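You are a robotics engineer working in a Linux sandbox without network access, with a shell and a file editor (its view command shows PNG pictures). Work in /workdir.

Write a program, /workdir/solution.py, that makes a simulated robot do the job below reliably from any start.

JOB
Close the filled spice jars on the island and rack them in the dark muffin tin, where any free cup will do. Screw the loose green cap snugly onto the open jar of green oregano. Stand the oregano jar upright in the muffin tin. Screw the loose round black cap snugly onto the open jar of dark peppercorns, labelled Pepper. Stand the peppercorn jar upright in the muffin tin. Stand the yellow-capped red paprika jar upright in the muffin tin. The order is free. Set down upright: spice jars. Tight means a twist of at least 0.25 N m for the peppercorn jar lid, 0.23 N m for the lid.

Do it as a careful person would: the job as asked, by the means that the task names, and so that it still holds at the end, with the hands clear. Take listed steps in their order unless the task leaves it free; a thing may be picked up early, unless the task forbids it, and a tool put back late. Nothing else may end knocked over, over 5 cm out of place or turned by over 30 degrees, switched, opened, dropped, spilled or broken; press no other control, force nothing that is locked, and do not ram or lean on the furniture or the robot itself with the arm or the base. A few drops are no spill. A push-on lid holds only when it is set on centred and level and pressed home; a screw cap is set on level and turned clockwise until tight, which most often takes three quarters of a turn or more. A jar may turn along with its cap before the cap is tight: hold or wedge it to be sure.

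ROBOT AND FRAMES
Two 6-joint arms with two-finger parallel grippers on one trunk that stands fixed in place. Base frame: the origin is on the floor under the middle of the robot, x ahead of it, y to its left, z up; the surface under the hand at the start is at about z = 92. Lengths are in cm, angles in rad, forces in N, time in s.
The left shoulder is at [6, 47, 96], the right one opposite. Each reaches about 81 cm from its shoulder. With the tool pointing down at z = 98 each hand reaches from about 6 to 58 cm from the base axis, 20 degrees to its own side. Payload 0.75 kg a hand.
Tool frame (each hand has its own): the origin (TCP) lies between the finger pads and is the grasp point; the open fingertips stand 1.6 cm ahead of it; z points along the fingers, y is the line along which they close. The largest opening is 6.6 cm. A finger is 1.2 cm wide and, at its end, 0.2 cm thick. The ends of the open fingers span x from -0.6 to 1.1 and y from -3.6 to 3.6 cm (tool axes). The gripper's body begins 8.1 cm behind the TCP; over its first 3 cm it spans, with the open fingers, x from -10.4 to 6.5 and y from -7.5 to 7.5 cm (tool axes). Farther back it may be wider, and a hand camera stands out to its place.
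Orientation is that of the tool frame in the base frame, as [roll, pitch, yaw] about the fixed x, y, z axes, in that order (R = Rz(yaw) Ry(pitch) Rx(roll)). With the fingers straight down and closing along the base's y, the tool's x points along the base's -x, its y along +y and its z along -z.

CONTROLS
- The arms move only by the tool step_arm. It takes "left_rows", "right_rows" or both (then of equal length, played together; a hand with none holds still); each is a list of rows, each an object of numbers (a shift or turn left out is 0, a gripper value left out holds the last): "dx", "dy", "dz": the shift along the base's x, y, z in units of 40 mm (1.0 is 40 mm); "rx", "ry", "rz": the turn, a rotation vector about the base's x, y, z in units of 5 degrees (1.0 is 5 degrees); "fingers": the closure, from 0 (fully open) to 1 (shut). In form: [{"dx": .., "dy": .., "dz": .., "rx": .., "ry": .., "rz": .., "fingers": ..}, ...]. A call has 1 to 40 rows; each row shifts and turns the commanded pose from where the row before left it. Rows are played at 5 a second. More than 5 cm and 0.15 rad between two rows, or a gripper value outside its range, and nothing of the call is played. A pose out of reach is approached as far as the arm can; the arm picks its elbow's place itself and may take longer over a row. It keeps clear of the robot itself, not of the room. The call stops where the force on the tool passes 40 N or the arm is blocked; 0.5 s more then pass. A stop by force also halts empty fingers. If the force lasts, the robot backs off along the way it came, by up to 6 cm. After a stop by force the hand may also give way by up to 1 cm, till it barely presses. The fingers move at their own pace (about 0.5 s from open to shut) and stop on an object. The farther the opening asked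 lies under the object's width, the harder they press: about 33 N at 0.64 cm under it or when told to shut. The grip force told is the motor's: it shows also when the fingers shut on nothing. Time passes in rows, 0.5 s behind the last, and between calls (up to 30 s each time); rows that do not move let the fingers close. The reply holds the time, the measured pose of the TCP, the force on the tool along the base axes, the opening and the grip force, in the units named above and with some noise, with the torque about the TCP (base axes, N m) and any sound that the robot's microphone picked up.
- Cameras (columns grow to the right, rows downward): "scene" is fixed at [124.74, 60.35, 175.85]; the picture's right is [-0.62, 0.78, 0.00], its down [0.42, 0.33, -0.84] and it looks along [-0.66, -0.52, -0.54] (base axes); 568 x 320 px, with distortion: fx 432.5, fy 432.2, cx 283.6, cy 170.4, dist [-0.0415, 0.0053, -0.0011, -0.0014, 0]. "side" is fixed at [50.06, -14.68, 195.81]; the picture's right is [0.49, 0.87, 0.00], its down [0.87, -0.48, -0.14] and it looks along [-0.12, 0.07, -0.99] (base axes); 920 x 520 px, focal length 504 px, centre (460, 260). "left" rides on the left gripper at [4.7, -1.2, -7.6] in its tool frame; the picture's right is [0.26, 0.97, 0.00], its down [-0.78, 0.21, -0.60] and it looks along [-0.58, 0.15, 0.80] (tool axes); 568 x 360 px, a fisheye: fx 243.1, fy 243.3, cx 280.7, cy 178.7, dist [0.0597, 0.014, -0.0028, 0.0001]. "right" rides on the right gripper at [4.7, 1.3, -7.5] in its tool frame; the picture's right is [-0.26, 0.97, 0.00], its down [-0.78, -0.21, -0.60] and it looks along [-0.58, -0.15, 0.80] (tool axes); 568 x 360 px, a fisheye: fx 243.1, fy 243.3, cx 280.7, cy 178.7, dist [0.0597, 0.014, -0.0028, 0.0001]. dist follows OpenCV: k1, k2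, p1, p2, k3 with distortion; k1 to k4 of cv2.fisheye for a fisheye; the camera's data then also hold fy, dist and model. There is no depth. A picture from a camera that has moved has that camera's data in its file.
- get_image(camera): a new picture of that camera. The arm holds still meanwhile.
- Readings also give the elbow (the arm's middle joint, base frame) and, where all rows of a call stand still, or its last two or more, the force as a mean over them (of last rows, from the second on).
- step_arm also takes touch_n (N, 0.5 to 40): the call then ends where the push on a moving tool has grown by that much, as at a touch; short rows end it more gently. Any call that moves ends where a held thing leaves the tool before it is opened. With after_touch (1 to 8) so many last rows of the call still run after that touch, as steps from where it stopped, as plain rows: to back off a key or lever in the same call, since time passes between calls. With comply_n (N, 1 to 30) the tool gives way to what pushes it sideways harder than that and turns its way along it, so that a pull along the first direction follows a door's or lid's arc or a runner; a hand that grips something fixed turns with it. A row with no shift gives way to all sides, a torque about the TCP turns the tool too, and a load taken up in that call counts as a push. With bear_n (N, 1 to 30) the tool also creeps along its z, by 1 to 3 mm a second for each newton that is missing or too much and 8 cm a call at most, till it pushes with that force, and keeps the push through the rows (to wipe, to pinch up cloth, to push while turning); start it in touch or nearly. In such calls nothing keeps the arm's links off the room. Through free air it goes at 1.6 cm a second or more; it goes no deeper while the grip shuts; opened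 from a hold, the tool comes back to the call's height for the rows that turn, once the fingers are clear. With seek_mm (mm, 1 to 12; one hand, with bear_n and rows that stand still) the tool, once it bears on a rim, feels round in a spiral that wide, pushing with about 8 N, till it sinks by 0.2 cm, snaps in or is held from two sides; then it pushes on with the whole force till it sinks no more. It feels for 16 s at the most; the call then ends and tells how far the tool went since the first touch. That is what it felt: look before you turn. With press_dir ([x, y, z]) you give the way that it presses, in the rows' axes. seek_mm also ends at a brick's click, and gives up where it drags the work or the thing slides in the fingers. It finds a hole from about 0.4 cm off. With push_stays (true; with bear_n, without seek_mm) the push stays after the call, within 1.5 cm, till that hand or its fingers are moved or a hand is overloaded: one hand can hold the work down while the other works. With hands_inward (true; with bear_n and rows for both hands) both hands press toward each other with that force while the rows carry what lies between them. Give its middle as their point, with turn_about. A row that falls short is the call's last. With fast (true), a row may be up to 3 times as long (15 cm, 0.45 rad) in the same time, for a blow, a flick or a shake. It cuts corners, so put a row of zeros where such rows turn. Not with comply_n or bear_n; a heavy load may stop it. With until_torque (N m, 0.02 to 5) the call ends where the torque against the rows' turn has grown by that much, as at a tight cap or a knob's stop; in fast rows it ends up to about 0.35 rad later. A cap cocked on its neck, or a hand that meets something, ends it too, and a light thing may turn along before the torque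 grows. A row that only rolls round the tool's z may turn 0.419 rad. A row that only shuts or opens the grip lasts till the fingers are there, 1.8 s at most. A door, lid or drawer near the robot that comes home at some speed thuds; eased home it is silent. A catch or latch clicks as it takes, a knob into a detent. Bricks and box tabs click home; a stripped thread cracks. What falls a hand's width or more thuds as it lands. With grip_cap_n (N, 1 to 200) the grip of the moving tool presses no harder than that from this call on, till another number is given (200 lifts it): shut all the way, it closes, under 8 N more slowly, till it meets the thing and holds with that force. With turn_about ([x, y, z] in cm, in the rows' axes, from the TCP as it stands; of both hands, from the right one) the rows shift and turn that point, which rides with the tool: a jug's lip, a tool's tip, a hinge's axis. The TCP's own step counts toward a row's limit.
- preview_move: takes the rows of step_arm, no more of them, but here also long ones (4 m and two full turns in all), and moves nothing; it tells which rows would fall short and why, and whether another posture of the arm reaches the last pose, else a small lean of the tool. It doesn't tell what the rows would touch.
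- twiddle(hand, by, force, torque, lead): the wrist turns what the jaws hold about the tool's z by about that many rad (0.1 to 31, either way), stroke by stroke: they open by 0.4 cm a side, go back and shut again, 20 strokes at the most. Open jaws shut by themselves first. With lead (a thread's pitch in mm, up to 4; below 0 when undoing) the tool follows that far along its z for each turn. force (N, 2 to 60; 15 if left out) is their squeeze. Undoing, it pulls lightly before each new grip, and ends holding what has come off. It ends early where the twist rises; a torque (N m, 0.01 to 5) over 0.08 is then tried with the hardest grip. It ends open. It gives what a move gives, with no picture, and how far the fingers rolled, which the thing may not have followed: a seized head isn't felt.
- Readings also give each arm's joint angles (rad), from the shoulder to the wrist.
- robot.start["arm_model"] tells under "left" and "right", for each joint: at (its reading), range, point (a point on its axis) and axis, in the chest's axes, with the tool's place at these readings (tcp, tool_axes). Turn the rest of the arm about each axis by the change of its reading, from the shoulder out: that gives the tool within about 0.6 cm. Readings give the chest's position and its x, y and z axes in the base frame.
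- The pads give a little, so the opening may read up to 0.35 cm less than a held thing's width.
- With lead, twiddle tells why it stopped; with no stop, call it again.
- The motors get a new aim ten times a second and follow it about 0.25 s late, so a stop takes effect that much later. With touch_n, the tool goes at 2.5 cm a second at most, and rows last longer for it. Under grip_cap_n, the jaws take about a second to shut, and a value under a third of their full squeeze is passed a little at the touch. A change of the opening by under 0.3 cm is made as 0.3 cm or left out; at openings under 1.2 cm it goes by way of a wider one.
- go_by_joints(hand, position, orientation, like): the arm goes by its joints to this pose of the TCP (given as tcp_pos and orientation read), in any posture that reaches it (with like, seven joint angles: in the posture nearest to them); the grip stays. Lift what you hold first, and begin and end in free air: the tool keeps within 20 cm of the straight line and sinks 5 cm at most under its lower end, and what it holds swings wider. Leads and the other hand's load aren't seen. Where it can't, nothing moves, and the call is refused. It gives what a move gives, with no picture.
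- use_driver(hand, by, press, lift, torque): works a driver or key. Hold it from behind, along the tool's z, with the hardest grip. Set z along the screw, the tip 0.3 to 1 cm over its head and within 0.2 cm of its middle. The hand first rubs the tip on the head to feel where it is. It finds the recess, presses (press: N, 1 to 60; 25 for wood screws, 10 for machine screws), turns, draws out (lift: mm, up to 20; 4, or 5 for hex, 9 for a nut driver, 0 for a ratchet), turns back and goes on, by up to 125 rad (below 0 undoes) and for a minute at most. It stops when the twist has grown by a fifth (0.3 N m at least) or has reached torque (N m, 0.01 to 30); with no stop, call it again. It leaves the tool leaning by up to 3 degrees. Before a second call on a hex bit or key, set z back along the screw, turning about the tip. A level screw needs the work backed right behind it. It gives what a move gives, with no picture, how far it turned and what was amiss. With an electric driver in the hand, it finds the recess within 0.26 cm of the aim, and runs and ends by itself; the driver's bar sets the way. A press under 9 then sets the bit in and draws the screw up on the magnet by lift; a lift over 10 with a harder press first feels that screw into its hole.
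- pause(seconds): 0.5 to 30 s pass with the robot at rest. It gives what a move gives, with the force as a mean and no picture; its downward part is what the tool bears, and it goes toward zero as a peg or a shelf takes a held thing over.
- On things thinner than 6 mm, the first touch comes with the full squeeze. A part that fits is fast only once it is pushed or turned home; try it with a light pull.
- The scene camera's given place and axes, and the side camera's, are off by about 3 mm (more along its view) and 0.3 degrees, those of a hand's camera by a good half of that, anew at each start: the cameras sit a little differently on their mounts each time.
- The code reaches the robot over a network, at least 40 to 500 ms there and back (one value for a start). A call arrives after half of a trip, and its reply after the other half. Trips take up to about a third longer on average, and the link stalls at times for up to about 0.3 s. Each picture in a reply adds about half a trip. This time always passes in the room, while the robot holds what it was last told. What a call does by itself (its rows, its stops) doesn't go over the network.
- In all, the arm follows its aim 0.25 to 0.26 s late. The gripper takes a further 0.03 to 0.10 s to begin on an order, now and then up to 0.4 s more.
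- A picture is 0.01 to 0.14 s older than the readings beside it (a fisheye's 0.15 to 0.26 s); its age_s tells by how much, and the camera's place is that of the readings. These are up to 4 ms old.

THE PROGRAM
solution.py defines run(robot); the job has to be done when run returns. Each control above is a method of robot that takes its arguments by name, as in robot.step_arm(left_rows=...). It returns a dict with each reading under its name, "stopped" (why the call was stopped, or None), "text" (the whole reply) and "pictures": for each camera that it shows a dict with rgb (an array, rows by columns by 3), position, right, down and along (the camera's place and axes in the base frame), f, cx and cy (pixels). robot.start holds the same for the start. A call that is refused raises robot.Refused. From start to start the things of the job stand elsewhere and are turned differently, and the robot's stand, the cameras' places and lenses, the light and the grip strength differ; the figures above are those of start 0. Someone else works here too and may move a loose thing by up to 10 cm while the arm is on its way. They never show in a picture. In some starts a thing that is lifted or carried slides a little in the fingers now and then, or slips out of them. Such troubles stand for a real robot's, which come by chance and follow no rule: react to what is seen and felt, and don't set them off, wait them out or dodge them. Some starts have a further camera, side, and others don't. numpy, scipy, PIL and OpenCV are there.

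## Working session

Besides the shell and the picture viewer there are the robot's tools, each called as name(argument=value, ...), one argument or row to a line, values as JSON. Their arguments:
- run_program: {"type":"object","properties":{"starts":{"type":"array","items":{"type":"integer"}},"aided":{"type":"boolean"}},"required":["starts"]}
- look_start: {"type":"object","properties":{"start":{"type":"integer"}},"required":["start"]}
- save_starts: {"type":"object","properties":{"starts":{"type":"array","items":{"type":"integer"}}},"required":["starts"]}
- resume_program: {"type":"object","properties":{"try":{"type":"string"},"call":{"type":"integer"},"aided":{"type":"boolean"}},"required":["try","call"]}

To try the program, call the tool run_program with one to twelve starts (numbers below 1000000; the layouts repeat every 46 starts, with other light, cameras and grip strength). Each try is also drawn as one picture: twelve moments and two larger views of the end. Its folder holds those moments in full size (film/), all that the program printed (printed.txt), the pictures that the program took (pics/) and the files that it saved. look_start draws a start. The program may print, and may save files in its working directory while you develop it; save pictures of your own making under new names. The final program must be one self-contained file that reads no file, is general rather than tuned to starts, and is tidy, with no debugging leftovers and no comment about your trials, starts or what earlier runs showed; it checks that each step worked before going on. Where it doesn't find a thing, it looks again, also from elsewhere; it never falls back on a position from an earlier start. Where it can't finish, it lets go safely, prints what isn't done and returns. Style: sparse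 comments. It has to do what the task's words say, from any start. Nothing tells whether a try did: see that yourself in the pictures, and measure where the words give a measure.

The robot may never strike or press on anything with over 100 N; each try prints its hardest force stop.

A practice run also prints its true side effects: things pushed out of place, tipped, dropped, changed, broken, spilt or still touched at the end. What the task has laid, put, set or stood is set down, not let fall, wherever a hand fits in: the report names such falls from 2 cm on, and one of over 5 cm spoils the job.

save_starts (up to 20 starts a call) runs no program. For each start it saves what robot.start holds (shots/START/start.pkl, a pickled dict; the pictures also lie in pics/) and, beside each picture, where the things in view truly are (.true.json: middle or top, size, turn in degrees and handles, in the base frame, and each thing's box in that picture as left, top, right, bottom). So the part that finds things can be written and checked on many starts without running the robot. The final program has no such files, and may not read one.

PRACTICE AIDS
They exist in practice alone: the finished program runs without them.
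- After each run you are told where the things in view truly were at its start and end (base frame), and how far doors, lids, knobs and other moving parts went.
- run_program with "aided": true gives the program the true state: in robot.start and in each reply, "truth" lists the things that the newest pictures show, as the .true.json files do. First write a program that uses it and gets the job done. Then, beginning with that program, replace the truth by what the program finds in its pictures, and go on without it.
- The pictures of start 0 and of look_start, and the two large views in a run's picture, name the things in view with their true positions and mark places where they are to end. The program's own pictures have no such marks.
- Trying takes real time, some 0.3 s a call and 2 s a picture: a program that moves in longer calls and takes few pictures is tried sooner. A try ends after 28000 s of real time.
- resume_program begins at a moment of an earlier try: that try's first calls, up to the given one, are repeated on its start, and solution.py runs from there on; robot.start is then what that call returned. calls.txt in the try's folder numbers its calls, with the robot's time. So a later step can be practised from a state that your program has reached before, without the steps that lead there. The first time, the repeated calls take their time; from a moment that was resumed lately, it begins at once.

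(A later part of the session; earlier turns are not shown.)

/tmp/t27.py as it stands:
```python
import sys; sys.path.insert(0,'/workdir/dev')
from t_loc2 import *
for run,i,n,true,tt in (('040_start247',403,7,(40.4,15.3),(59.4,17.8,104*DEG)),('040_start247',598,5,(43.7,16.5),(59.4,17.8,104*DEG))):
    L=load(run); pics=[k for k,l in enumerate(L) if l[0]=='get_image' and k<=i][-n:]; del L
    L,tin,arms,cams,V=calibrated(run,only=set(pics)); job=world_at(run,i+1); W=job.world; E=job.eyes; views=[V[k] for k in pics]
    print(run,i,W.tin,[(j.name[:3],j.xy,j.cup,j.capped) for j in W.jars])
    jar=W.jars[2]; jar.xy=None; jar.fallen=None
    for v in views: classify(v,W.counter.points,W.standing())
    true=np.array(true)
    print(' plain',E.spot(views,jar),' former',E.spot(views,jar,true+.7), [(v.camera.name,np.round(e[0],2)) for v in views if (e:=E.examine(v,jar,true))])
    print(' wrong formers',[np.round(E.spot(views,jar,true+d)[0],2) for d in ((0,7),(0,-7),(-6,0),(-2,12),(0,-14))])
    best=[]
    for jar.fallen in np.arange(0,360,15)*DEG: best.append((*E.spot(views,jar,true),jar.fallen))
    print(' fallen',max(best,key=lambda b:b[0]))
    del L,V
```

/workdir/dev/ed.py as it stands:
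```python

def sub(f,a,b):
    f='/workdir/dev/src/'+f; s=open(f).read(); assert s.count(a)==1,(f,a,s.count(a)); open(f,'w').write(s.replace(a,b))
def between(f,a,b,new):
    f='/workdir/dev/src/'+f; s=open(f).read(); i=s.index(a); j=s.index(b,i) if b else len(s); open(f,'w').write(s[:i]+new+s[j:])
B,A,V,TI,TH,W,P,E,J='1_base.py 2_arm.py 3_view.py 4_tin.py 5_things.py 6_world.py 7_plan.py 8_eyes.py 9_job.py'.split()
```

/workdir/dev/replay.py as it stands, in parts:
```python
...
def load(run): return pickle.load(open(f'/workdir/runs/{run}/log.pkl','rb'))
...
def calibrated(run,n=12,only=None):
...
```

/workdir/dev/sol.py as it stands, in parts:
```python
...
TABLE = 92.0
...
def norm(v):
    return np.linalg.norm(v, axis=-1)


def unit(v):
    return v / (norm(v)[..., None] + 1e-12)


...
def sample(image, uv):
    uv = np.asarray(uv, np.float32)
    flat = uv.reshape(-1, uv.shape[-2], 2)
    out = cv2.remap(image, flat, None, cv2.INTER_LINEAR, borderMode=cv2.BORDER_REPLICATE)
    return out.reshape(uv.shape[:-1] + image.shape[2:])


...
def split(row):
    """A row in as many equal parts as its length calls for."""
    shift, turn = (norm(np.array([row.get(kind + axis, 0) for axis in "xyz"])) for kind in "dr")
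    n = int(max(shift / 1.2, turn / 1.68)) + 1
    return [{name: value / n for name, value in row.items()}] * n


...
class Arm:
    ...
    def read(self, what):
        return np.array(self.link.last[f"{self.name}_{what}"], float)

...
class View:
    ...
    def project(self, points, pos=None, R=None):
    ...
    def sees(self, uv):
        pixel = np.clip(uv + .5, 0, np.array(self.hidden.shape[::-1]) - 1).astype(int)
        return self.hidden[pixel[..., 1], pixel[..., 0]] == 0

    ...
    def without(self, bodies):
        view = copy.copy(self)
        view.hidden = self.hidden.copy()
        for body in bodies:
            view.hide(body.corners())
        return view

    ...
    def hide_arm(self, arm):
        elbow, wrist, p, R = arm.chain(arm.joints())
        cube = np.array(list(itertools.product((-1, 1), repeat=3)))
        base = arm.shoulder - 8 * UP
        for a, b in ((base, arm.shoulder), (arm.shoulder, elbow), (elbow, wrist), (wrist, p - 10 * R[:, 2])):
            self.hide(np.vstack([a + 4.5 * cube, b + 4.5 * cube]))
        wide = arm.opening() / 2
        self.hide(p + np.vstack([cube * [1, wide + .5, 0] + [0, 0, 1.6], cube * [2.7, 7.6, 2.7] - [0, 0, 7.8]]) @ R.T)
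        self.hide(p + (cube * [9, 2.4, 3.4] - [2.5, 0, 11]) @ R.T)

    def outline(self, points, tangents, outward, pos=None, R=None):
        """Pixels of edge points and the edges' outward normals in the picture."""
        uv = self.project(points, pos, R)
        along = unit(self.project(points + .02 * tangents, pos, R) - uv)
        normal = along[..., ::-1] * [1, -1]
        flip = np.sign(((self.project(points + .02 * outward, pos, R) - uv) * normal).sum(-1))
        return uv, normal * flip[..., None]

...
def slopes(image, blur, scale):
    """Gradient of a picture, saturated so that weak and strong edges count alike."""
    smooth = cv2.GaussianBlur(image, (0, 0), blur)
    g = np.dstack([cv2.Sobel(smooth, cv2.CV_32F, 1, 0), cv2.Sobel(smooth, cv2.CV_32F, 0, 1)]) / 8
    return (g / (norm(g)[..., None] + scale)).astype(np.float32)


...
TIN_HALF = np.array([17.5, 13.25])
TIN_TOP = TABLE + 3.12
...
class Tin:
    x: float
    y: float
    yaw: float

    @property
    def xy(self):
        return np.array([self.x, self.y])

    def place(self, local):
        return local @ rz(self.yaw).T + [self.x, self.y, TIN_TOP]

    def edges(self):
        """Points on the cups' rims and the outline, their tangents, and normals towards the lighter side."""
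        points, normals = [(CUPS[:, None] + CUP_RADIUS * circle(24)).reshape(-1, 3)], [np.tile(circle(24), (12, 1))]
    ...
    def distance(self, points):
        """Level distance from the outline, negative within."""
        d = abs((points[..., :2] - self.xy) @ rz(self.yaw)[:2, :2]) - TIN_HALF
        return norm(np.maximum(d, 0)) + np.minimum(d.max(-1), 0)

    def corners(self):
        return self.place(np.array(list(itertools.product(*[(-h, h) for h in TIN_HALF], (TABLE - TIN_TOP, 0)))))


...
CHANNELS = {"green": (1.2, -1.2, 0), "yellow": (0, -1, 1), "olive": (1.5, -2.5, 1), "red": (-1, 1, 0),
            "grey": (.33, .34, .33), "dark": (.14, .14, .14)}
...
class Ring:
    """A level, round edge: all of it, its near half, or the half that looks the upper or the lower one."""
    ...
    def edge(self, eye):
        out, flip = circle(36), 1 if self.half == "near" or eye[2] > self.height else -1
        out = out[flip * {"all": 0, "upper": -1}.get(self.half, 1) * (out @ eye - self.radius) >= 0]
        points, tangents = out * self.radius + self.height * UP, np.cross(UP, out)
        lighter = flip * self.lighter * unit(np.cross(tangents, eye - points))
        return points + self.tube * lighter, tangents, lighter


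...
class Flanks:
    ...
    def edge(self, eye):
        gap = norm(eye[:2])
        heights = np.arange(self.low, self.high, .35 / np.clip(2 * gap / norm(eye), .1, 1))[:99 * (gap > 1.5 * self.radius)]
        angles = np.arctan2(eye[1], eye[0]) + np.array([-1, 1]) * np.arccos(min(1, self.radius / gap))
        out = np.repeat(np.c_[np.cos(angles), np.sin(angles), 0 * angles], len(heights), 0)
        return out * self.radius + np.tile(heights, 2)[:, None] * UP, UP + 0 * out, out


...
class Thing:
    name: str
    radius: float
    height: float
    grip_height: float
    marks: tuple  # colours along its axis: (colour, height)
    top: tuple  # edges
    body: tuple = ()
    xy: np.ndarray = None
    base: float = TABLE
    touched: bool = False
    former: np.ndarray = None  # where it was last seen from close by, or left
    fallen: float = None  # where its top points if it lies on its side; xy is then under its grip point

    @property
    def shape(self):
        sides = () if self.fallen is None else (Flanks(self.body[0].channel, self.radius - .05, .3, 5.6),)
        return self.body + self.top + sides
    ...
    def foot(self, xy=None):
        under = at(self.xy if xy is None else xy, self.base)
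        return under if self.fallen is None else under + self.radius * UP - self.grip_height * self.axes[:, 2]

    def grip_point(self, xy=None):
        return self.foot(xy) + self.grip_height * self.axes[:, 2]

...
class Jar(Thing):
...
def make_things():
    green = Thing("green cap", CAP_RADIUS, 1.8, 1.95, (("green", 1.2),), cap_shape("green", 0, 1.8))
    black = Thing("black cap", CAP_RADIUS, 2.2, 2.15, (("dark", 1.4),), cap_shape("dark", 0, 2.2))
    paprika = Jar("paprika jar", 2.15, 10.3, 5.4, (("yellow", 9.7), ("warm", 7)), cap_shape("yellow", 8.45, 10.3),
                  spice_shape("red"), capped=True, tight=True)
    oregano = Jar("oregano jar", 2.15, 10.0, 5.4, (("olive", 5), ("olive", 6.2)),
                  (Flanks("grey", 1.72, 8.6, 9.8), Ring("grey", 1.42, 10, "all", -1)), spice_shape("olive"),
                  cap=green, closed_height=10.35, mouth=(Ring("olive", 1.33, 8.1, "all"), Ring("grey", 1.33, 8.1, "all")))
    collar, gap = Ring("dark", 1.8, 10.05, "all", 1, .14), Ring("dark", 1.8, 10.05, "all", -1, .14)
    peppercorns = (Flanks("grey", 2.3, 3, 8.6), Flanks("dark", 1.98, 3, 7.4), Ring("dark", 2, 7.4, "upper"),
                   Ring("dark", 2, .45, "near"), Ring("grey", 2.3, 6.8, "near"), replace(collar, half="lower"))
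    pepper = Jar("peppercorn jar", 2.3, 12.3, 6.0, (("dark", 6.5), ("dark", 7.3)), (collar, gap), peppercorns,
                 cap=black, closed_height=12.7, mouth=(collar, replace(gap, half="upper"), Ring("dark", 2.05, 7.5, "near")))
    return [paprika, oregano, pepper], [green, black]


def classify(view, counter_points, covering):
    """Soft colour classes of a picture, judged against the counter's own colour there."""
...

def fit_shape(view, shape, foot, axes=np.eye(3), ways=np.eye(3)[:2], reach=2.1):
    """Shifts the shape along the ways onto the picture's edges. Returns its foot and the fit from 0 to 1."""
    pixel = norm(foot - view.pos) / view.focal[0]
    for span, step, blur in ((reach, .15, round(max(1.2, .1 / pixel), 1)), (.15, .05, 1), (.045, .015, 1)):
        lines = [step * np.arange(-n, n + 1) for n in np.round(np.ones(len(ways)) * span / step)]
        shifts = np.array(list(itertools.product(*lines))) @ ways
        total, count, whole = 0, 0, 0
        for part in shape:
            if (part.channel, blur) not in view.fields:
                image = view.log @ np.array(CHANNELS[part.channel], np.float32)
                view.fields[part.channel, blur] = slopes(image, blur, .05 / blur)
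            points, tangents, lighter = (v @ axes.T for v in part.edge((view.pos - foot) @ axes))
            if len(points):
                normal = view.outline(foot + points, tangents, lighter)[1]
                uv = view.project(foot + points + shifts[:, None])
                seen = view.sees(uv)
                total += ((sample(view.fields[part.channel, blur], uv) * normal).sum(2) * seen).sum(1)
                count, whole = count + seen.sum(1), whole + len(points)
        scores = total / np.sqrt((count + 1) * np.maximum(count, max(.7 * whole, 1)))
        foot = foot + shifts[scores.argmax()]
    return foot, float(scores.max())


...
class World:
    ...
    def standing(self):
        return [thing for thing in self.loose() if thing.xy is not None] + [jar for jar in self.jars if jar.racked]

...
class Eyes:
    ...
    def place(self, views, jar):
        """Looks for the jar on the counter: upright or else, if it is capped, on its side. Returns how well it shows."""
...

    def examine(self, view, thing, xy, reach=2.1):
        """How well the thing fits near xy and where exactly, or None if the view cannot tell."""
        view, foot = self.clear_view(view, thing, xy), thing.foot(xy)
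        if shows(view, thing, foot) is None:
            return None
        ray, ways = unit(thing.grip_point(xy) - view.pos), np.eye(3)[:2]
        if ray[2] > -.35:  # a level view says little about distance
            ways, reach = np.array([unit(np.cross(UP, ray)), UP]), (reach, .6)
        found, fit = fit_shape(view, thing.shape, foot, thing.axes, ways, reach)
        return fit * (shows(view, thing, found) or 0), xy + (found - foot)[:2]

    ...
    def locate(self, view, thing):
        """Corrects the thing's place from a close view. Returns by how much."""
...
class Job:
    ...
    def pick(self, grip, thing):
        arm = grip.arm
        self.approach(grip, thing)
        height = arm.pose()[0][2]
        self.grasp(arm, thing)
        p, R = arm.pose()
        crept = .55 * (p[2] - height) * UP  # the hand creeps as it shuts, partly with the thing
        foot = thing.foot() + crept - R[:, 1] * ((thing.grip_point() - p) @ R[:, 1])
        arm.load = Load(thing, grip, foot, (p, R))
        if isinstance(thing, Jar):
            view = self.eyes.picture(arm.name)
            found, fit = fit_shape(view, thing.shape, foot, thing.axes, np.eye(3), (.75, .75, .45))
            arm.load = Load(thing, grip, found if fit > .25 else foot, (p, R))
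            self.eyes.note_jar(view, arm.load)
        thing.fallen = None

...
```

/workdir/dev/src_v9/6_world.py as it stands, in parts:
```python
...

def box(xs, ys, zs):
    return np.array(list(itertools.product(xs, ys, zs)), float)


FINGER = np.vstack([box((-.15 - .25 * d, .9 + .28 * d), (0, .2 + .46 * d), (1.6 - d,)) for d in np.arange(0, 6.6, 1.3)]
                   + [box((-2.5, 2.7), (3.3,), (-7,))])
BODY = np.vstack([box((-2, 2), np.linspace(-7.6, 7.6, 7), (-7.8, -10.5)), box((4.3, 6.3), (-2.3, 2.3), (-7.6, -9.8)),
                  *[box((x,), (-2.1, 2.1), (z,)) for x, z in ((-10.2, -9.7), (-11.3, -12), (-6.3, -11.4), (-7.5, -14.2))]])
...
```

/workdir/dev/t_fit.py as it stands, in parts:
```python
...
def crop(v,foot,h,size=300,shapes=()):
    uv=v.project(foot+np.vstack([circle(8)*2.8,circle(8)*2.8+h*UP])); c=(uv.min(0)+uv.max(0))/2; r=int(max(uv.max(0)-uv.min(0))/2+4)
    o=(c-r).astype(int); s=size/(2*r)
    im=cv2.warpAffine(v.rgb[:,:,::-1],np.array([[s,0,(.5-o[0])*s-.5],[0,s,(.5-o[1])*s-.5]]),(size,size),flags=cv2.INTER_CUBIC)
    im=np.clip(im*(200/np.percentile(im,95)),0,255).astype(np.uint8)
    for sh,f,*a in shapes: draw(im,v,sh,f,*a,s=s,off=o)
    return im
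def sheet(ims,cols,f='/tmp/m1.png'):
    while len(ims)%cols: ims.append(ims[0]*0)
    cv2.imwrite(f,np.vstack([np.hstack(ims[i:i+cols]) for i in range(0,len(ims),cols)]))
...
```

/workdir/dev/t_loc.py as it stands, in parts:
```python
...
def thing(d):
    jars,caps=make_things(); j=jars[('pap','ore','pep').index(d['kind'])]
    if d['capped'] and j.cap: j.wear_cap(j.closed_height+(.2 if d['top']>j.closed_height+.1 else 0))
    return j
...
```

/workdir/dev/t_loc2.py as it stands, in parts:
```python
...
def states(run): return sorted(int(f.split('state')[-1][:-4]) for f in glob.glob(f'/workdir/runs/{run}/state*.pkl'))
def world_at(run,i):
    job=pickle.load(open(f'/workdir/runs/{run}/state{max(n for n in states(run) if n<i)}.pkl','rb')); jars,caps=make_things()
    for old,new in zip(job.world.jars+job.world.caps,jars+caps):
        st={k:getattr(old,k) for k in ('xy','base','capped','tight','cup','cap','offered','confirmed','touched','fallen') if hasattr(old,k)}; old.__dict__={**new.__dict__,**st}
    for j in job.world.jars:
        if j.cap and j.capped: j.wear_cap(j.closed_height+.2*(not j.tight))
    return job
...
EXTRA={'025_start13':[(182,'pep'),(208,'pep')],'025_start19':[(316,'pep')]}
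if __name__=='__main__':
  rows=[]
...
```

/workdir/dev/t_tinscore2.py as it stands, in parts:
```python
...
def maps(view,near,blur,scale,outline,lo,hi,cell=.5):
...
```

```bash
cd /workdir/dev && cat > /tmp/t29.py <<'EOF'
import sys; sys.path.insert(0,'/workdir/dev')
from t_loc2 import *
run='041_start212'; pics=[467,470,473,476,479,589,595,598]
L,tin,arms,cams,V=calibrated(run,only=set(pics)); ims=[]
for i in pics:
    job=world_at(run,i); W=job.world; E=job.eyes; jar=W.jars[2]; v=V[i]
    if i in(467,589): xy=jar.xy
    classify(v,W.counter.points,W.standing()); jar.xy=xy
    s=E.locate(v,jar); xy=jar.xy
    print(i,xy,s,[(round(fit_shape(v,[p],jar.foot(),reach=0)[1],2)) for p in jar.shape], E.examine(v,jar,xy,.3))
    ims.append(crop(v,jar.foot(),jar.height,400,[(jar.shape,jar.foot())]))
sheet(ims,4)
EOF
rm -f /tmp/m1.png; (ulimit -v 2500000; timeout 500 python /tmp/t29.py)
```

```text
467 [44.97 26.5 ] 0.3643144246389378 [0.32, 0.28, 0.12, 0.39, 0.3, 0.25, 0.14, 0.06] (0.17602795229806897, array([44.97, 26.5 ]))
470 [44.12 26.4 ] 0.8558621384311856 [0.35, 0.17, 0.1, 0.22, 0.33, 0.15, 0.04, 0.14] (0.16045834214184437, array([44.12, 26.4 ]))
473 [43.18 25.97] 1.0382316697153884 [0.33, 0.17, -0.0, 0.05, 0.29, 0.05, 0.21, 0.12] (0.13427096445437436, array([42.68, 25.99]))
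476 [42.54 25.94] 0.6359638354497819 [0.35, 0.21, -0.02, 0.04, 0.32, 0.16, 0.48, 0.18] (0.19519148631327177, array([42.54, 25.94]))
479 [44.84 26.52] 2.3683855260493387 [0.32, 0.13, 0.29, 0.3, 0.17, 0.33, 0.56, 0.09] (0.2259148946155797, array([44.87, 26.52]))
589 [44.44 28.23] 1.0250000000000015 [0.4, 0.24, 0.2, 0.18, 0.23, 0.11, 0.31, 0.11] (0.18136665749982295, array([44.44, 28.23]))
595 [44.37 27.89] 0.3412477106150315 [0.28, 0.26, 0.24, 0.13, 0.13, 0.01, 0.49, 0.25] (0.2075074968780271, array([44.37, 27.89]))
598 [45.26 27.26] 1.0892428562997318 [0.4, 0.16, 0.42, 0.29, 0.22, 0.74, 0.75, 0.67] (0.2892055331518081, array([45.26, 27.26]))
```

View /tmp/m1.png

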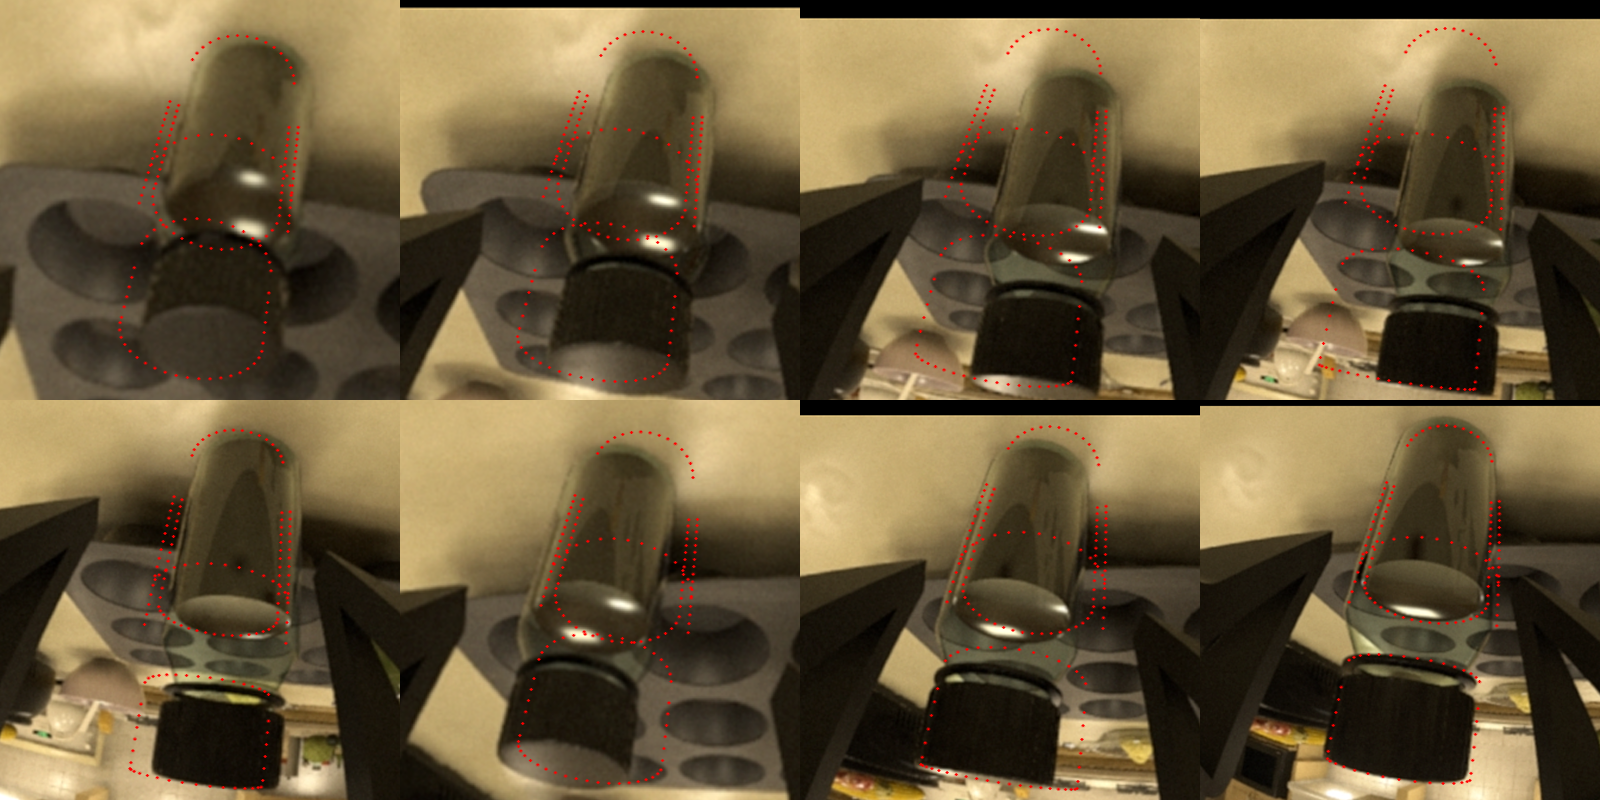

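```bash
cd /workdir/dev && sed -n 1,59p src/3_view.py; ls -d ../runs/0{25,3[5-9],4}*/ | awk -F/ '{print substr($3,1,3)}' | uniq -c | tr '\n' ' '; df -h /tmp | tail -1; grep -c "loc pep" ../runs/03[5-9]*/details.txt | awk -F: '{s+=$2} END{print s}'; grep -l "loc pep.*err \[" ../runs/*/details.txt | awk -F/ '{print substr($3,1,3)}' | uniq -c | tr '\n' ' '
```

```text
# ---------------------------------------------------------------- pictures

LENS = (4.72, 1.25, -7.53)  # the right hand's camera in its tool frame; the left one is its mirror image
FINGER_HULLS = (
    np.array([(x, y, 1.65) for x in (-.2, .95) for y in (0, .25)]
             + [(x, y, -4.8) for x in (-1.5, 2.7) for y in (0, 3.2)]),
    np.array([(x, y, z) for x in (-2, 2.7) for y in (0, 3.5) for z in (-4.6, -10)]),
)


class Camera:
    """A camera and its errors: six joint zeros if it rides on an arm, then a turn and a shift on its mount."""

    def __init__(self, name, arm=None):
        self.name, self.arm = name, arm
        self.errors = np.zeros(12)
        self.mount, self.counter_shade = None, None
        self.spread = (np.r_[np.array([1.7, .5, .5, 3, 3, 4, .2, .2, .2]) * DEG, .13, .13, .22] if arm
                       else np.r_[np.zeros(6), np.full(3, .3 * DEG), np.full(3, .35)])

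    def correct(self, errors):
        self.errors = errors
        if self.arm:
            self.arm.zero = errors[:6]


class View:
    """One picture with its lens, its place and the parts that the robot hides."""

    def __init__(self, picture, camera):
        self.camera, arm = camera, camera.arm
        self.log = np.log(picture["rgb"].astype(np.float32) + 6)
        self.grey = np.ascontiguousarray(self.log.mean(2))
        self.colours, self.fields = None, {}
        self.focal = np.array([picture["f"], picture.get("fy", picture["f"])])
        self.centre = np.array([picture["cx"], picture["cy"]])
        self.fisheye = picture.get("model") == "fisheye"
        self.dist = np.array(picture.get("dist", [0] * 5), float)
        u, _, v = np.linalg.svd(np.column_stack([picture["right"], picture["down"], picture["along"]]))
        self.joints = arm.joints() - arm.zero if arm else np.zeros(6)
        if camera.mount is None:
            place = np.array(LENS) * [1, -arm.side, 1] if arm else np.array(picture["position"])
            camera.mount = place, self.carrier(self.joints)[1].T @ u @ v
        self.recalibrate()
        self.hidden = np.ones(self.grey.shape, np.uint8)
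        self.hidden[3:-3, 3:-3] = 0
        if arm:
            self.hide_fingers(arm)

    def carrier(self, q):
        return self.camera.arm.pose(q) if self.camera.arm else (np.zeros(3), np.eye(3))

    def placed(self, errors, q=None):
        p, R = self.carrier(self.joints + errors[:6] if q is None else q)
        place, axes = self.camera.mount
        return p + R @ (place + errors[9:]), R @ rot(errors[6:9]) @ axes

    def recalibrate(self):
        self.pos, self.R = self.placed(self.camera.errors)
     12 025      12 037      12 038      12 039       8 040      10 041 /dev/vda        252G   36G   47G  44% /
313
      7 022       2 024      12 025      12 026       2 028       6 029       1 030       6 031       6 032 
```

```bash
cd /workdir/dev && cat > t_pepset.py <<'EOF'
from t_loc2 import *
import copy,gc
out=[]
for f in sorted(glob.glob('/workdir/runs/*/details.txt')):
    run=f.split('/')[-2]
    if run[:3] not in ('026','037','038','039','040','041'): continue
    lines=[l.split() for l in open(f)]
    locs=[(int(w[0][1:]),w) for w in lines if w[1]=='loc' and w[2]=='pep']; grasps=[int(w[0][1:]) for w in lines if w[1]=='grasp' and w[2]=='pep']
    if not locs: continue
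    try: L,tin,arms,cams,V=calibrated(run,only={i for i,_ in locs})
    except Exception as e: print(run,'exc',e); continue
    S=states(run); seqs={}
    for i,w in locs: seqs.setdefault(max(n for n in S if n<i),[]).append(i)
    for s,idx in seqs.items():
        job=world_at(run,idx[0]); W=job.world; jar=W.jars[2]
        if jar.xy is None or jar.fallen is not None or jar.racked: continue
        seq=[]
        for i in idx:
            if i not in V or abs(V[i].pos[:2]-jar.xy).max()<4.5: continue
            v=V[i]; classify(v,W.counter.points,W.standing()); v=copy.copy(v)
            v.colours={'dark':(v.colours['dark']*255).astype(np.uint8)}; v.log=v.grey=v.camera=v.state=None
            seq.append((i,v))
        T=[t for t in (seq[0][1].truth or []) if t['name']=='peppercorn jar'] if seq else []
        if seq: out.append(dict(run=run,seq=seq,tin=W.tin,jars=W.jars,caps=W.caps,truth=T and np.array(T[0]['centre'][:2]),ok=any(idx[-1]<g<idx[-1]+8 for g in grasps)))
    del L,V; gc.collect()
pickle.dump(out,open('/tmp/pepset.pkl','wb')); print(len(out),sum(len(o['seq']) for o in out))
EOF
(ulimit -v 2800000; time timeout 560 python t_pepset.py); ls -la /tmp/pepset.pkl
```

```text
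208 640
-rw-r--r-- 1 agent agent 655685394 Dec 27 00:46 /tmp/pepset.pkl
real	0m31.656s
user	0m25.141s
sys	0m3.731s
```

```bash
cd /workdir/dev && cat > t_pep.py <<'EOF'
from t_loc2 import *
import copy
D=pickle.load(open('/tmp/pepset.pkl','rb'))
def wake(v):
    v=copy.copy(v); v.log=np.log(v.rgb.astype(np.float32)+6); v.grey=v.log.mean(2); v.fields={}; v.colours={'dark':v.colours['dark'].astype(np.float32)/255}; return v
def partmaps(view,views,shape,foot,span=3.6,step=.15):
    """per part: total,count maps for each of the masks"""
    pixel=norm(foot-view.pos)/view.focal[0]; blur=round(max(1.2,.1/pixel),1); n=int(round(span/step)); line=step*np.arange(-n,n+1)
    shifts=np.array([(a,b,0) for a in line for b in line]); out=[]
    for part in shape:
        if (part.channel,blur) not in view.fields: view.fields[part.channel,blur]=slopes(view.log@np.array(CHANNELS[part.channel],np.float32),blur,.05/blur)
        points,tangents,lighter=part.edge(view.pos-foot); normal=view.outline(foot+points,tangents,lighter)[1] if len(points) else None
        if not len(points): out.append(np.zeros((len(views),4,len(shifts)))); continue
        uv=view.project(foot+points+shifts[:,None]); s=(sample(view.fields[part.channel,blur],uv)*normal).sum(2)
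        out.append([[(s*m).sum(1),(abs(s)*m).sum(1),m.sum(1),np.full(len(m),len(points))] for m in (w.sees(uv) for w in views)])
    return np.array(out,np.float32).reshape(len(shape),len(views),4,2*n+1,2*n+1)
class Big:
    def __init__(s,t,m): s.t,s.m=t,m
    def corners(s): return s.t.place(np.array(list(itertools.product(*[(-h-s.m,h+s.m) for h in TIN_HALF],(TABLE-TIN_TOP,0)))))
if __name__=='__main__':
  R=[]
  for k,o in enumerate(D):
    jar=o['jars'][2]; others=[t for t in o['jars']+o['caps'] if t is not jar and t.xy is not None and not (t in o['caps'] and any(j.cap is t and j.capped for j in o['jars']))]
    c=jar.xy if isinstance(o['truth'],list) else o['truth']; maps=[]
    for i,v in o['seq']:
        v=wake(v); v=v.without([t for t in others if norm(t.xy-v.pos[:2])<norm(c-v.pos[:2])])
        if unit(jar.grip_point(c)-v.pos)[2]>-.35: continue
        maps.append((i,norm(v.pos-jar.grip_point(c)),partmaps(v,[v,v.without([o['tin']]),v.without([Big(o['tin'],1.5)])],jar.shape,jar.foot(c)).astype(np.float16)))
    R.append(dict(k=k,run=o['run'],c=c,truth=not isinstance(o['truth'],list),capped=jar.capped,gap=o['tin'].distance(c),maps=maps))
  pickle.dump(R,open('/tmp/pepmaps.pkl','wb'))
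EOF
(ulimit -v 2800000; time timeout 560 python t_pep.py); ls -la /tmp/pepmaps.pkl
```

```text
-rw-r--r-- 1 agent agent 219033332 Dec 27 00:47 /tmp/pepmaps.pkl
real	0m35.762s
user	0m34.035s
sys	0m1.799s
```

```bash
cd /workdir/dev && cat > /tmp/t30.py <<'EOF'
import pickle,numpy as np
np.set_printoptions(precision=2,suppress=True,linewidth=170)
R=pickle.load(open('/tmp/pepmaps.pkl','rb')); line=.15*np.arange(-24,25); X=np.stack(np.meshgrid(line,line,indexing='ij'),-1)
def score(M,masks,w=None,ab=0,floor=.7):
    M=M.astype(np.float32); w=np.ones(8) if w is None else np.array(w,float); P=M[np.arange(8),masks]; full=M[:,0]
    t=P[:,0]+ab*(full[:,1]-P[:,1])+0; c=P[:,2]+(ab>0)*(full[:,2]-P[:,2])
    t,c,whole=[(w[:,None,None]*a).sum(0) for a in (t,c,P[:,3])]
    return t/np.sqrt((c+1)*np.maximum(c,floor*whole))
def zero(M,masks,w=None):
    M=M.astype(np.float32); w=np.ones(8) if w is None else np.array(w,float); P=M[np.arange(8),masks]; full=M[:,0]
    t,c,whole=[(w[:,None,None]*a).sum(0) for a in (P[:,0],full[:,2],P[:,3])]
    return t/np.sqrt((c+1)*np.maximum(c,.7*whole))
VAR={'A':lambda M:score(M,[0]*8),
 'B1':lambda M:score(M,[1]*5+[0]*3),'B2':lambda M:score(M,[2]*5+[0]*3),
 'F1':lambda M:score(M,[1,1,0,0,0,0,0,0]),'F2':lambda M:score(M,[2,2,0,0,0,0,0,0]),
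 'G2':lambda M:score(M,[2,0,0,0,0,0,0,0]),
 'C1':lambda M:score(M,[1]*8),
 'F2abs':lambda M:score(M,[2,2,0,0,0,0,0,0],ab=.6),
 'W':lambda M:score(M,[0]*8,[.5,.5,1,2,1,1,1.5,1.5]),
 'W3':lambda M:score(M,[0]*8,[.4,.4,1,3,1,1,2,2]),
 'F2W':lambda M:score(M,[2,2,0,0,0,0,0,0],[1,1,1,2,1,1,1.5,1.5]),
 'F2W3':lambda M:score(M,[2,2,0,0,0,0,0,0],[.6,.6,1,3,1,1,2,2]),
 'noflank':lambda M:score(M,[0]*8,[0,0,1,1,1,1,1,1]),
}
def arg(s,c,r):
    s=np.where((abs(X-c)<=r).all(-1),s,-9); k=np.unravel_index(s.argmax(),s.shape); return X[k],s[k]
rows=[]
for o in R:
    if len(o['maps'])<2: continue
    S={n:[f(M) for _,_,M in o['maps']] for n,f in VAR.items()}
    ref=np.zeros(2) if o['truth'] else arg(sum(S['F2W3'])+sum(S['A']),0,2.5)[0]
    for j,(i,d,M) in enumerate(o['maps']):
        r=[arg(S[n][j],ref,2.1) for n in VAR]
        rows.append((o['run'],i,o['capped'],o['gap'],d,[np.linalg.norm(a-ref) for a,_ in r],[b for _,b in r],o['truth']))
print('     ',' '.join('%7s'%n for n in VAR))
for cap in(0,1):
  for lo,hi in((0,5.5),(5.5,10),(10,99)):
    A=np.array([r[5] for r in rows if r[2]==cap and lo<=r[3]<hi]); F=np.array([r[6] for r in rows if r[2]==cap and lo<=r[3]<hi])
    if len(A):
      print('cap',cap,lo,hi,len(A)); print(' >.7 ',' '.join('%7d'%x for x in (A>.7).sum(0))); print(' >1.3',' '.join('%7d'%x for x in (A>1.3).sum(0))); print(' fit5',' '.join('%7.2f'%x for x in np.percentile(F,5,axis=0)))
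pickle.dump((list(VAR),rows),open('/tmp/peprows.pkl','wb'))
EOF
(ulimit -v 2800000; time timeout 560 python /tmp/t30.py)
```

```text
            A      B1      B2      F1      F2      G2      C1   F2abs       W      W3     F2W    F2W3 noflank
cap 0 0 5.5 16
 >.7        4       3       0       0       0       1      10       0       1       1       1       1       0
 >1.3       3       2       0       0       0       1       8       0       1       1       1       1       0
 fit5    0.19    0.21    0.19    0.21    0.20    0.19    0.15    0.22    0.17    0.19    0.21    0.21    0.19
cap 0 5.5 10 77
 >.7        5       7       7       6       5       5      10       6       7       7       7       7       7
 >1.3       1       1       1       1       1       1       2       1       1       2       0       2       1
 fit5    0.22    0.23    0.23    0.23    0.23    0.23    0.23    0.23    0.21    0.21    0.22    0.21    0.21
cap 0 10 99 42
 >.7        4       4       4       4       4       4       4       4       4       4       4       4       4
 >1.3       0       0       0       0       0       0       0       0       0       0       0       0       0
 fit5    0.37    0.37    0.37    0.37    0.37    0.37    0.37    0.37    0.39    0.39    0.37    0.38    0.44
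cap 1 0 5.5 68
 >.7       27       7       6       8       8      12      32       8      12      11       9       9       8
 >1.3      18       0       0       2       2       6      23       2       6       5       3       3       2
 fit5    0.17    0.24    0.24    0.23    0.24    0.20    0.18    0.24    0.19    0.20    0.24    0.22    0.24
cap 1 5.5 10 26
 >.7        6       3       3       3       3       3      11       3       3       3       3       3       3
 >1.3       1       0       0       0       0       0       3       0       0       0       0       0       0
 fit5    0.24    0.32    0.31    0.31    0.32    0.27    0.25    0.31    0.27    0.25    0.30    0.26    0.29
cap 1 10 99 164
 >.7       12      12      12      11      11      11      15      12      13      16      11      16      12
 >1.3       4       5       5       3       3       3       8       4       5       7       3       7       4
 fit5    0.31    0.33    0.33    0.31    0.31    0.31    0.31    0.31    0.25    0.22    0.28    0.22    0.27
real	0m3.395s
user	0m3.365s
sys	0m0.127s
```

```bash
cd /workdir/dev && python - <<'EOF'
s=open('/tmp/t30.py').read()
a=s.index("VAR={"); b=s.index("def arg")
s=s[:a]+"""VAR={'A':lambda M:score(M,[0]*8),'F2W3':lambda M:score(M,[2,2,0,0,0,0,0,0],[.6,.6,1,3,1,1,2,2]),
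 'B2':lambda M:score(M,[2]*5+[0]*3),'B26':lambda M:score(M,[2]*6+[0]*2),'B2f':lambda M:score(M,[2]*5+[0]*3,floor=.5)}
"""+s[b:]
open('/tmp/t30.py','w').write(s)
EOF
python /tmp/t30.py; python - <<'EOF'
import pickle,numpy as np
n,rows=pickle.load(open('/tmp/peprows.pkl','rb'))
for r in rows:
    if r[5][2]>1.0: print(r[0],r[1],r[2],'gap %.0f d %.0f'%(r[3],r[4]),np.round(r[5],1),np.round(r[6][2],2),r[7])
EOF
```

```text
            A    F2W3      B2     B26     B2f
cap 0 0 5.5 16
 >.7        4       1       0       3       1
 >1.3       3       1       0       2       1
 fit5    0.19    0.21    0.19    0.18    0.22
cap 0 5.5 10 77
 >.7        5       7       7       7       7
 >1.3       1       2       1       1       2
 fit5    0.22    0.21    0.23    0.23    0.23
cap 0 10 99 42
 >.7        4       4       4       4       4
 >1.3       0       0       0       0       0
 fit5    0.37    0.38    0.37    0.37    0.37
cap 1 0 5.5 68
 >.7       27       9       6      24       7
 >1.3      18       3       0      20       1
 fit5    0.17    0.22    0.24    0.20    0.29
cap 1 5.5 10 26
 >.7        6       3       3       5       3
 >1.3       1       0       0       1       0
 fit5    0.24    0.26    0.31    0.27    0.33
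cap 1 10 99 164
 >.7       12      16      12      15      13
 >1.3       4       7       5       7       6
 fit5    0.31    0.22    0.33    0.31    0.33
026_start2 602 True gap 16 d 13 [1.3 1.3 1.5 2.1 2.1] 0.36 True
026_start26 393 True gap 20 d 16 [1.2 1.  1.2 1.2 1.2] 0.47 True
026_start26 396 True gap 20 d 12 [1.2 1.  1.2 1.2 1.2] 0.36 True
026_start28 303 True gap 4 d 24 [0.9 1.1 1.1 1.7 1. ] 0.37 True
026_start28 338 True gap 4 d 24 [0.9 1.1 1.1 1.5 1.1] 0.36 True
026_start33 298 False gap 8 d 14 [1.1 1.8 1.1 1.1 1.1] 0.23 True
037_start217 305 False gap 8 d 13 [1.4 1.  1.4 1.4 1.4] 0.22 False
038_start228 542 True gap 12 d 13 [2.2 2.2 2.2 1.8 2.2] 0.47 False
040_start242 406 True gap 11 d 16 [1.4 1.4 1.4 1.4 1.4] 0.31 False
040_start242 409 True gap 11 d 15 [0.  2.  1.3 1.3 1.3] 0.28 False
040_start242 446 True gap 11 d 16 [1.6 0.7 1.6 2.1 1.6] 0.27 False
041_start254 243 True gap 18 d 13 [0.  0.  2.3 2.3 2.3] 0.45 False
```

```bash
cd /workdir/dev && python - <<'EOF'
import sys; sys.path.insert(0,'/workdir/dev')
from ed import *
sub(TI,'''    yaw: float

''','''    yaw: float
    margin: float = 0

''')
sub(TI,'''        return self.place(np.array(list(itertools.product(*[(-h, h) for h in TIN_HALF], (TABLE - TIN_TOP, 0)))))
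''','''        return self.place(box(*[(-half, half) for half in TIN_HALF + self.margin], (TABLE - TIN_TOP, 0)))
''')
sub(W,'''

def box(xs, ys, zs):
    return np.array(list(itertools.product(xs, ys, zs)), float)


FINGER''','''
FINGER''')
sub(TH,'''    body: tuple = ()
''','''    body: tuple = ()
    glass: tuple = ()  # those edges that do not show against the tin
''')
sub(TH,'''                   Ring("dark", 2, .45, "near"), Ring("grey", 2.3, 6.8, "near"), replace(collar, half="lower"))
    pepper = Jar("peppercorn jar", 2.3, 12.3, 6.0, (("dark", 6.5), ("dark", 7.3)), (collar, gap), peppercorns,
                 cap=black, closed_height=12.7, mouth=(collar, replace(gap, half="upper"), Ring("dark", 2.05, 7.5, "near")))
''','''                   Ring("dark", 2, .45, "near"), Ring("grey", 2.3, 6.8, "near"))
    pepper = Jar("peppercorn jar", 2.3, 12.3, 6.0, (("dark", 6.5), ("dark", 7.3)), (collar, gap),
                 (*peppercorns, replace(collar, half="lower")), peppercorns, cap=black, closed_height=12.7,
                 mouth=(collar, replace(gap, half="upper"), Ring("dark", 2.05, 7.5, "near")))
''')
sub(TH,'''ways=np.eye(3)[:2], reach=2.1):
    """Shifts the shape along the ways onto the picture's edges. Returns its foot and the fit from 0 to 1."""
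''','''ways=np.eye(3)[:2], reach=2.1, masked=None):
    """Shifts the shape along the ways onto the picture's edges. Returns its foot and the fit from 0 to 1.

    Parts of the shape may have a further masked copy of the view to go by.
    """
''')
sub(TH,"                seen = view.sees(uv)\n                total +=","                seen = (masked or {}).get(part, view).sees(uv)\n                total +=")
sub(E,'''    def examine(self, view, thing, xy, reach=2.1):''','''    def fit(self, view, thing, foot, ways, reach):
        masked = dict.fromkeys(thing.glass, view.without([replace(self.world.tin, margin=1.5)]))
        return fit_shape(view, thing.shape, foot, thing.axes, ways, reach, masked)

    def examine(self, view, thing, xy, reach=2.1):''')
sub(E,"found, fit = fit_shape(view, thing.shape, foot, thing.axes, ways, reach)\n        return fit *","found, fit = self.fit(view, thing, foot, ways, reach)\n        return fit *")
sub(J,"found, fit = fit_shape(view, thing.shape, foot, thing.axes, np.eye(3), (.75, .75, .45))","found, fit = self.eyes.fit(view, thing, foot, np.eye(3), (.75, .75, .45))")
EOF
cat src/1_base.py; sed -n 1,12p src/6_world.py
```

```text
"""Caps the two open spice jars and racks all three jars in the muffin tin. Lengths in cm, angles in rad."""
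import contextlib
import copy
import itertools
from dataclasses import dataclass, replace

import cv2
import numpy as np
from scipy import ndimage
from scipy.optimize import least_squares
from scipy.spatial import distance
from scipy.spatial.transform import Rotation

DEG = np.pi / 180
UP = np.array([0, 0, 1.])
DOWN = 90 * DEG
TABLE = 92.0


class Trouble(Exception):
    """A step did not work out."""


def rot(v):
    return Rotation.from_rotvec(v).as_matrix()


def rotvec(R):
    return Rotation.from_matrix(R).as_rotvec()


def rz(a):
    c, s = np.cos(a), np.sin(a)
    return np.array([[c, -s, 0], [s, c, 0], [0, 0, 1]])


def ry(a):
    c, s = np.cos(a), np.sin(a)
    return np.array([[c, 0, s], [0, 1, 0], [-s, 0, c]])


def wrap(a):
    return (a + np.pi) % (2 * np.pi) - np.pi


def norm(v):
    return np.linalg.norm(v, axis=-1)


def unit(v):
    return v / (norm(v)[..., None] + 1e-12)


def ramp(x, low, high):
    return np.clip((x - low) / (high - low), 0, 1)


def at(xy, z):
    return np.array([xy[0], xy[1], z], float)


def circle(n):
    a = np.arange(n) * 2 * np.pi / n
    return np.stack([np.cos(a), np.sin(a), 0 * a], 1)


def aim(heading, pitch, roll=0.0):
    """Tool axes for fingers that point along the heading, pitched below the horizon."""
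    return rz(heading) @ ry(np.pi / 2 + pitch) @ rz(roll)


def sample(image, uv):
    uv = np.asarray(uv, np.float32)
    flat = uv.reshape(-1, uv.shape[-2], 2)
    out = cv2.remap(image, flat, None, cv2.INTER_LINEAR, borderMode=cv2.BORDER_REPLICATE)
    return out.reshape(uv.shape[:-1] + image.shape[2:])


# ---------------------------------------------------------------- free space

OPEN = 6.6
BULGES = np.vstack([[0, 0]] + [radius * circle(8)[:, :2] for radius in (7, 3.5, 12)])

FINGER = np.vstack([box((-.15 - .25 * d, .9 + .28 * d), (0, .2 + .46 * d), (1.6 - d,)) for d in np.arange(0, 6.6, 1.3)]
                   + [box((-2.5, 2.7), (3.3,), (-7,))])
BODY = np.vstack([box((-2, 2), np.linspace(-7.6, 7.6, 7), (-7.8, -10.5)), box((4.3, 6.3), (-2.3, 2.3), (-7.6, -9.8)),
                  *[box((x,), (-2.1, 2.1), (z,)) for x, z in ((-10.2, -9.7), (-11.3, -12), (-6.3, -11.4), (-7.5, -14.2))]])


class Load:
```

```bash
cd /workdir/dev && python - <<'EOF'
import sys; sys.path.insert(0,'/workdir/dev')
from ed import *
sub(B,'''def aim(heading''','''def box(xs, ys, zs):
    return np.array(list(itertools.product(xs, ys, zs)), float)


def aim(heading''')
sub(W,'''(7, 3.5, 12)])

FINGER''','''(7, 3.5, 12)])
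FINGER''')
sub(V,"        cube = np.array(list(itertools.product((-1, 1), repeat=3)))\n","        cube = box((-1, 1), (-1, 1), (-1, 1))\n")
EOF
cat src/[1-9]_*.py > sol.py; rm -f /tmp/m1.png; (ulimit -v 2500000; timeout 500 python /tmp/t29.py; timeout 300 python /tmp/t27.py)
```

```text
467 [45.24 27.03] 0.28000000000000114 [0.07, 0.12, 0.27, 0.43, 0.12, 0.45, 0.13, 0.31] (0.22420784871632626, array([45.24, 27.03]))
470 [45.24 27.07] 0.03500000000000014 [-0.11, 0.12, -0.01, 0.35, 0.1, 0.66, 0.41, 0.49] (0.3404984981619736, array([45.24, 27.07]))
473 [45.22 27.08] 0.02121320343559723 [-0.16, -0.0, 0.27, 0.33, 0.16, 0.68, -0.26, 0.69] (0.21663434543348783, array([45.22, 27.08]))
476 [45.32 27.05] 0.10594810050208683 [0.06, 0.04, 0.31, 0.36, 0.18, 0.67, 0.75, 0.73] (0.4671806128095222, array([45.32, 27.05]))
479 [45.26 27.1 ] 0.08200609733428227 [0.2, 0.03, 0.24, 0.33, 0.09, 0.75, 0.73, 0.74] (0.4608721659760666, array([45.26, 27.1 ]))
589 [45.23 27.13] 1.686253243139952 [0.13, 0.21, 0.2, 0.4, 0.2, 0.71, 0.5, 0.66] (0.3854567222987635, array([45.22, 27.13]))
595 [45.22 27.13] 0.015000000000000568 [0.33, 0.27, 0.43, 0.29, 0.19, 0.67, 0.13, 0.54] (0.2734346353114589, array([45.22, 27.13]))
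598 [45.24 27.14] 0.024999999999997156 [0.39, 0.22, 0.44, 0.24, 0.21, 0.74, 0.75, 0.67] (0.4338053247547001, array([45.24, 27.14]))
040_start247 403 Tin(x=np.float64(59.111802188596116), y=np.float64(18.68858090741179), yaw=np.float64(1.8352088238618454), margin=0) [('pap', array([52.13, 12.64]), 5, True), ('ore', array([39.97, 29.7 ]), None, False), ('pep', array([82.9, 45.5]), None, True)]
 plain (np.float64(0.16693647050518484), array([82.9, 45.5]))  former (np.float64(0.09495437141457273), array([41.19, 14.36])) [('left', np.float64(0.0)), ('right', np.float64(0.36))]
 wrong formers [np.float64(0.07), np.float64(0.07), np.float64(0.07), np.float64(0.07), np.float64(0.07)]
 fallen (np.float64(0.12399876532386664), array([42.28, 10.36]), np.float64(4.974188368183839))
040_start247 598 Tin(x=np.float64(59.459390744418556), y=np.float64(18.74510344900234), yaw=np.float64(1.8177728497082937), margin=0) [('pap', array([52.37, 12.82]), 5, True), ('ore', array([48.45, 28.38]), 11, True), ('pep', array([85.18, 40.26]), None, True)]
 plain (np.float64(0.12274585078180329), array([85.15, 40.29]))  former (np.float64(0.2926112547598156), array([43.15, 16.41])) [('scene', np.float64(0.34)), ('left', np.float64(0.31)), ('left', np.float64(0.37)), ('right', np.float64(0.45))]
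 wrong formers [np.float64(0.05), np.float64(0.05), np.float64(0.11), np.float64(0.05), np.float64(0.05)]
 fallen (np.float64(0.08673368513703665), array([41.48, 11.08]), np.float64(5.759586531581287))
```

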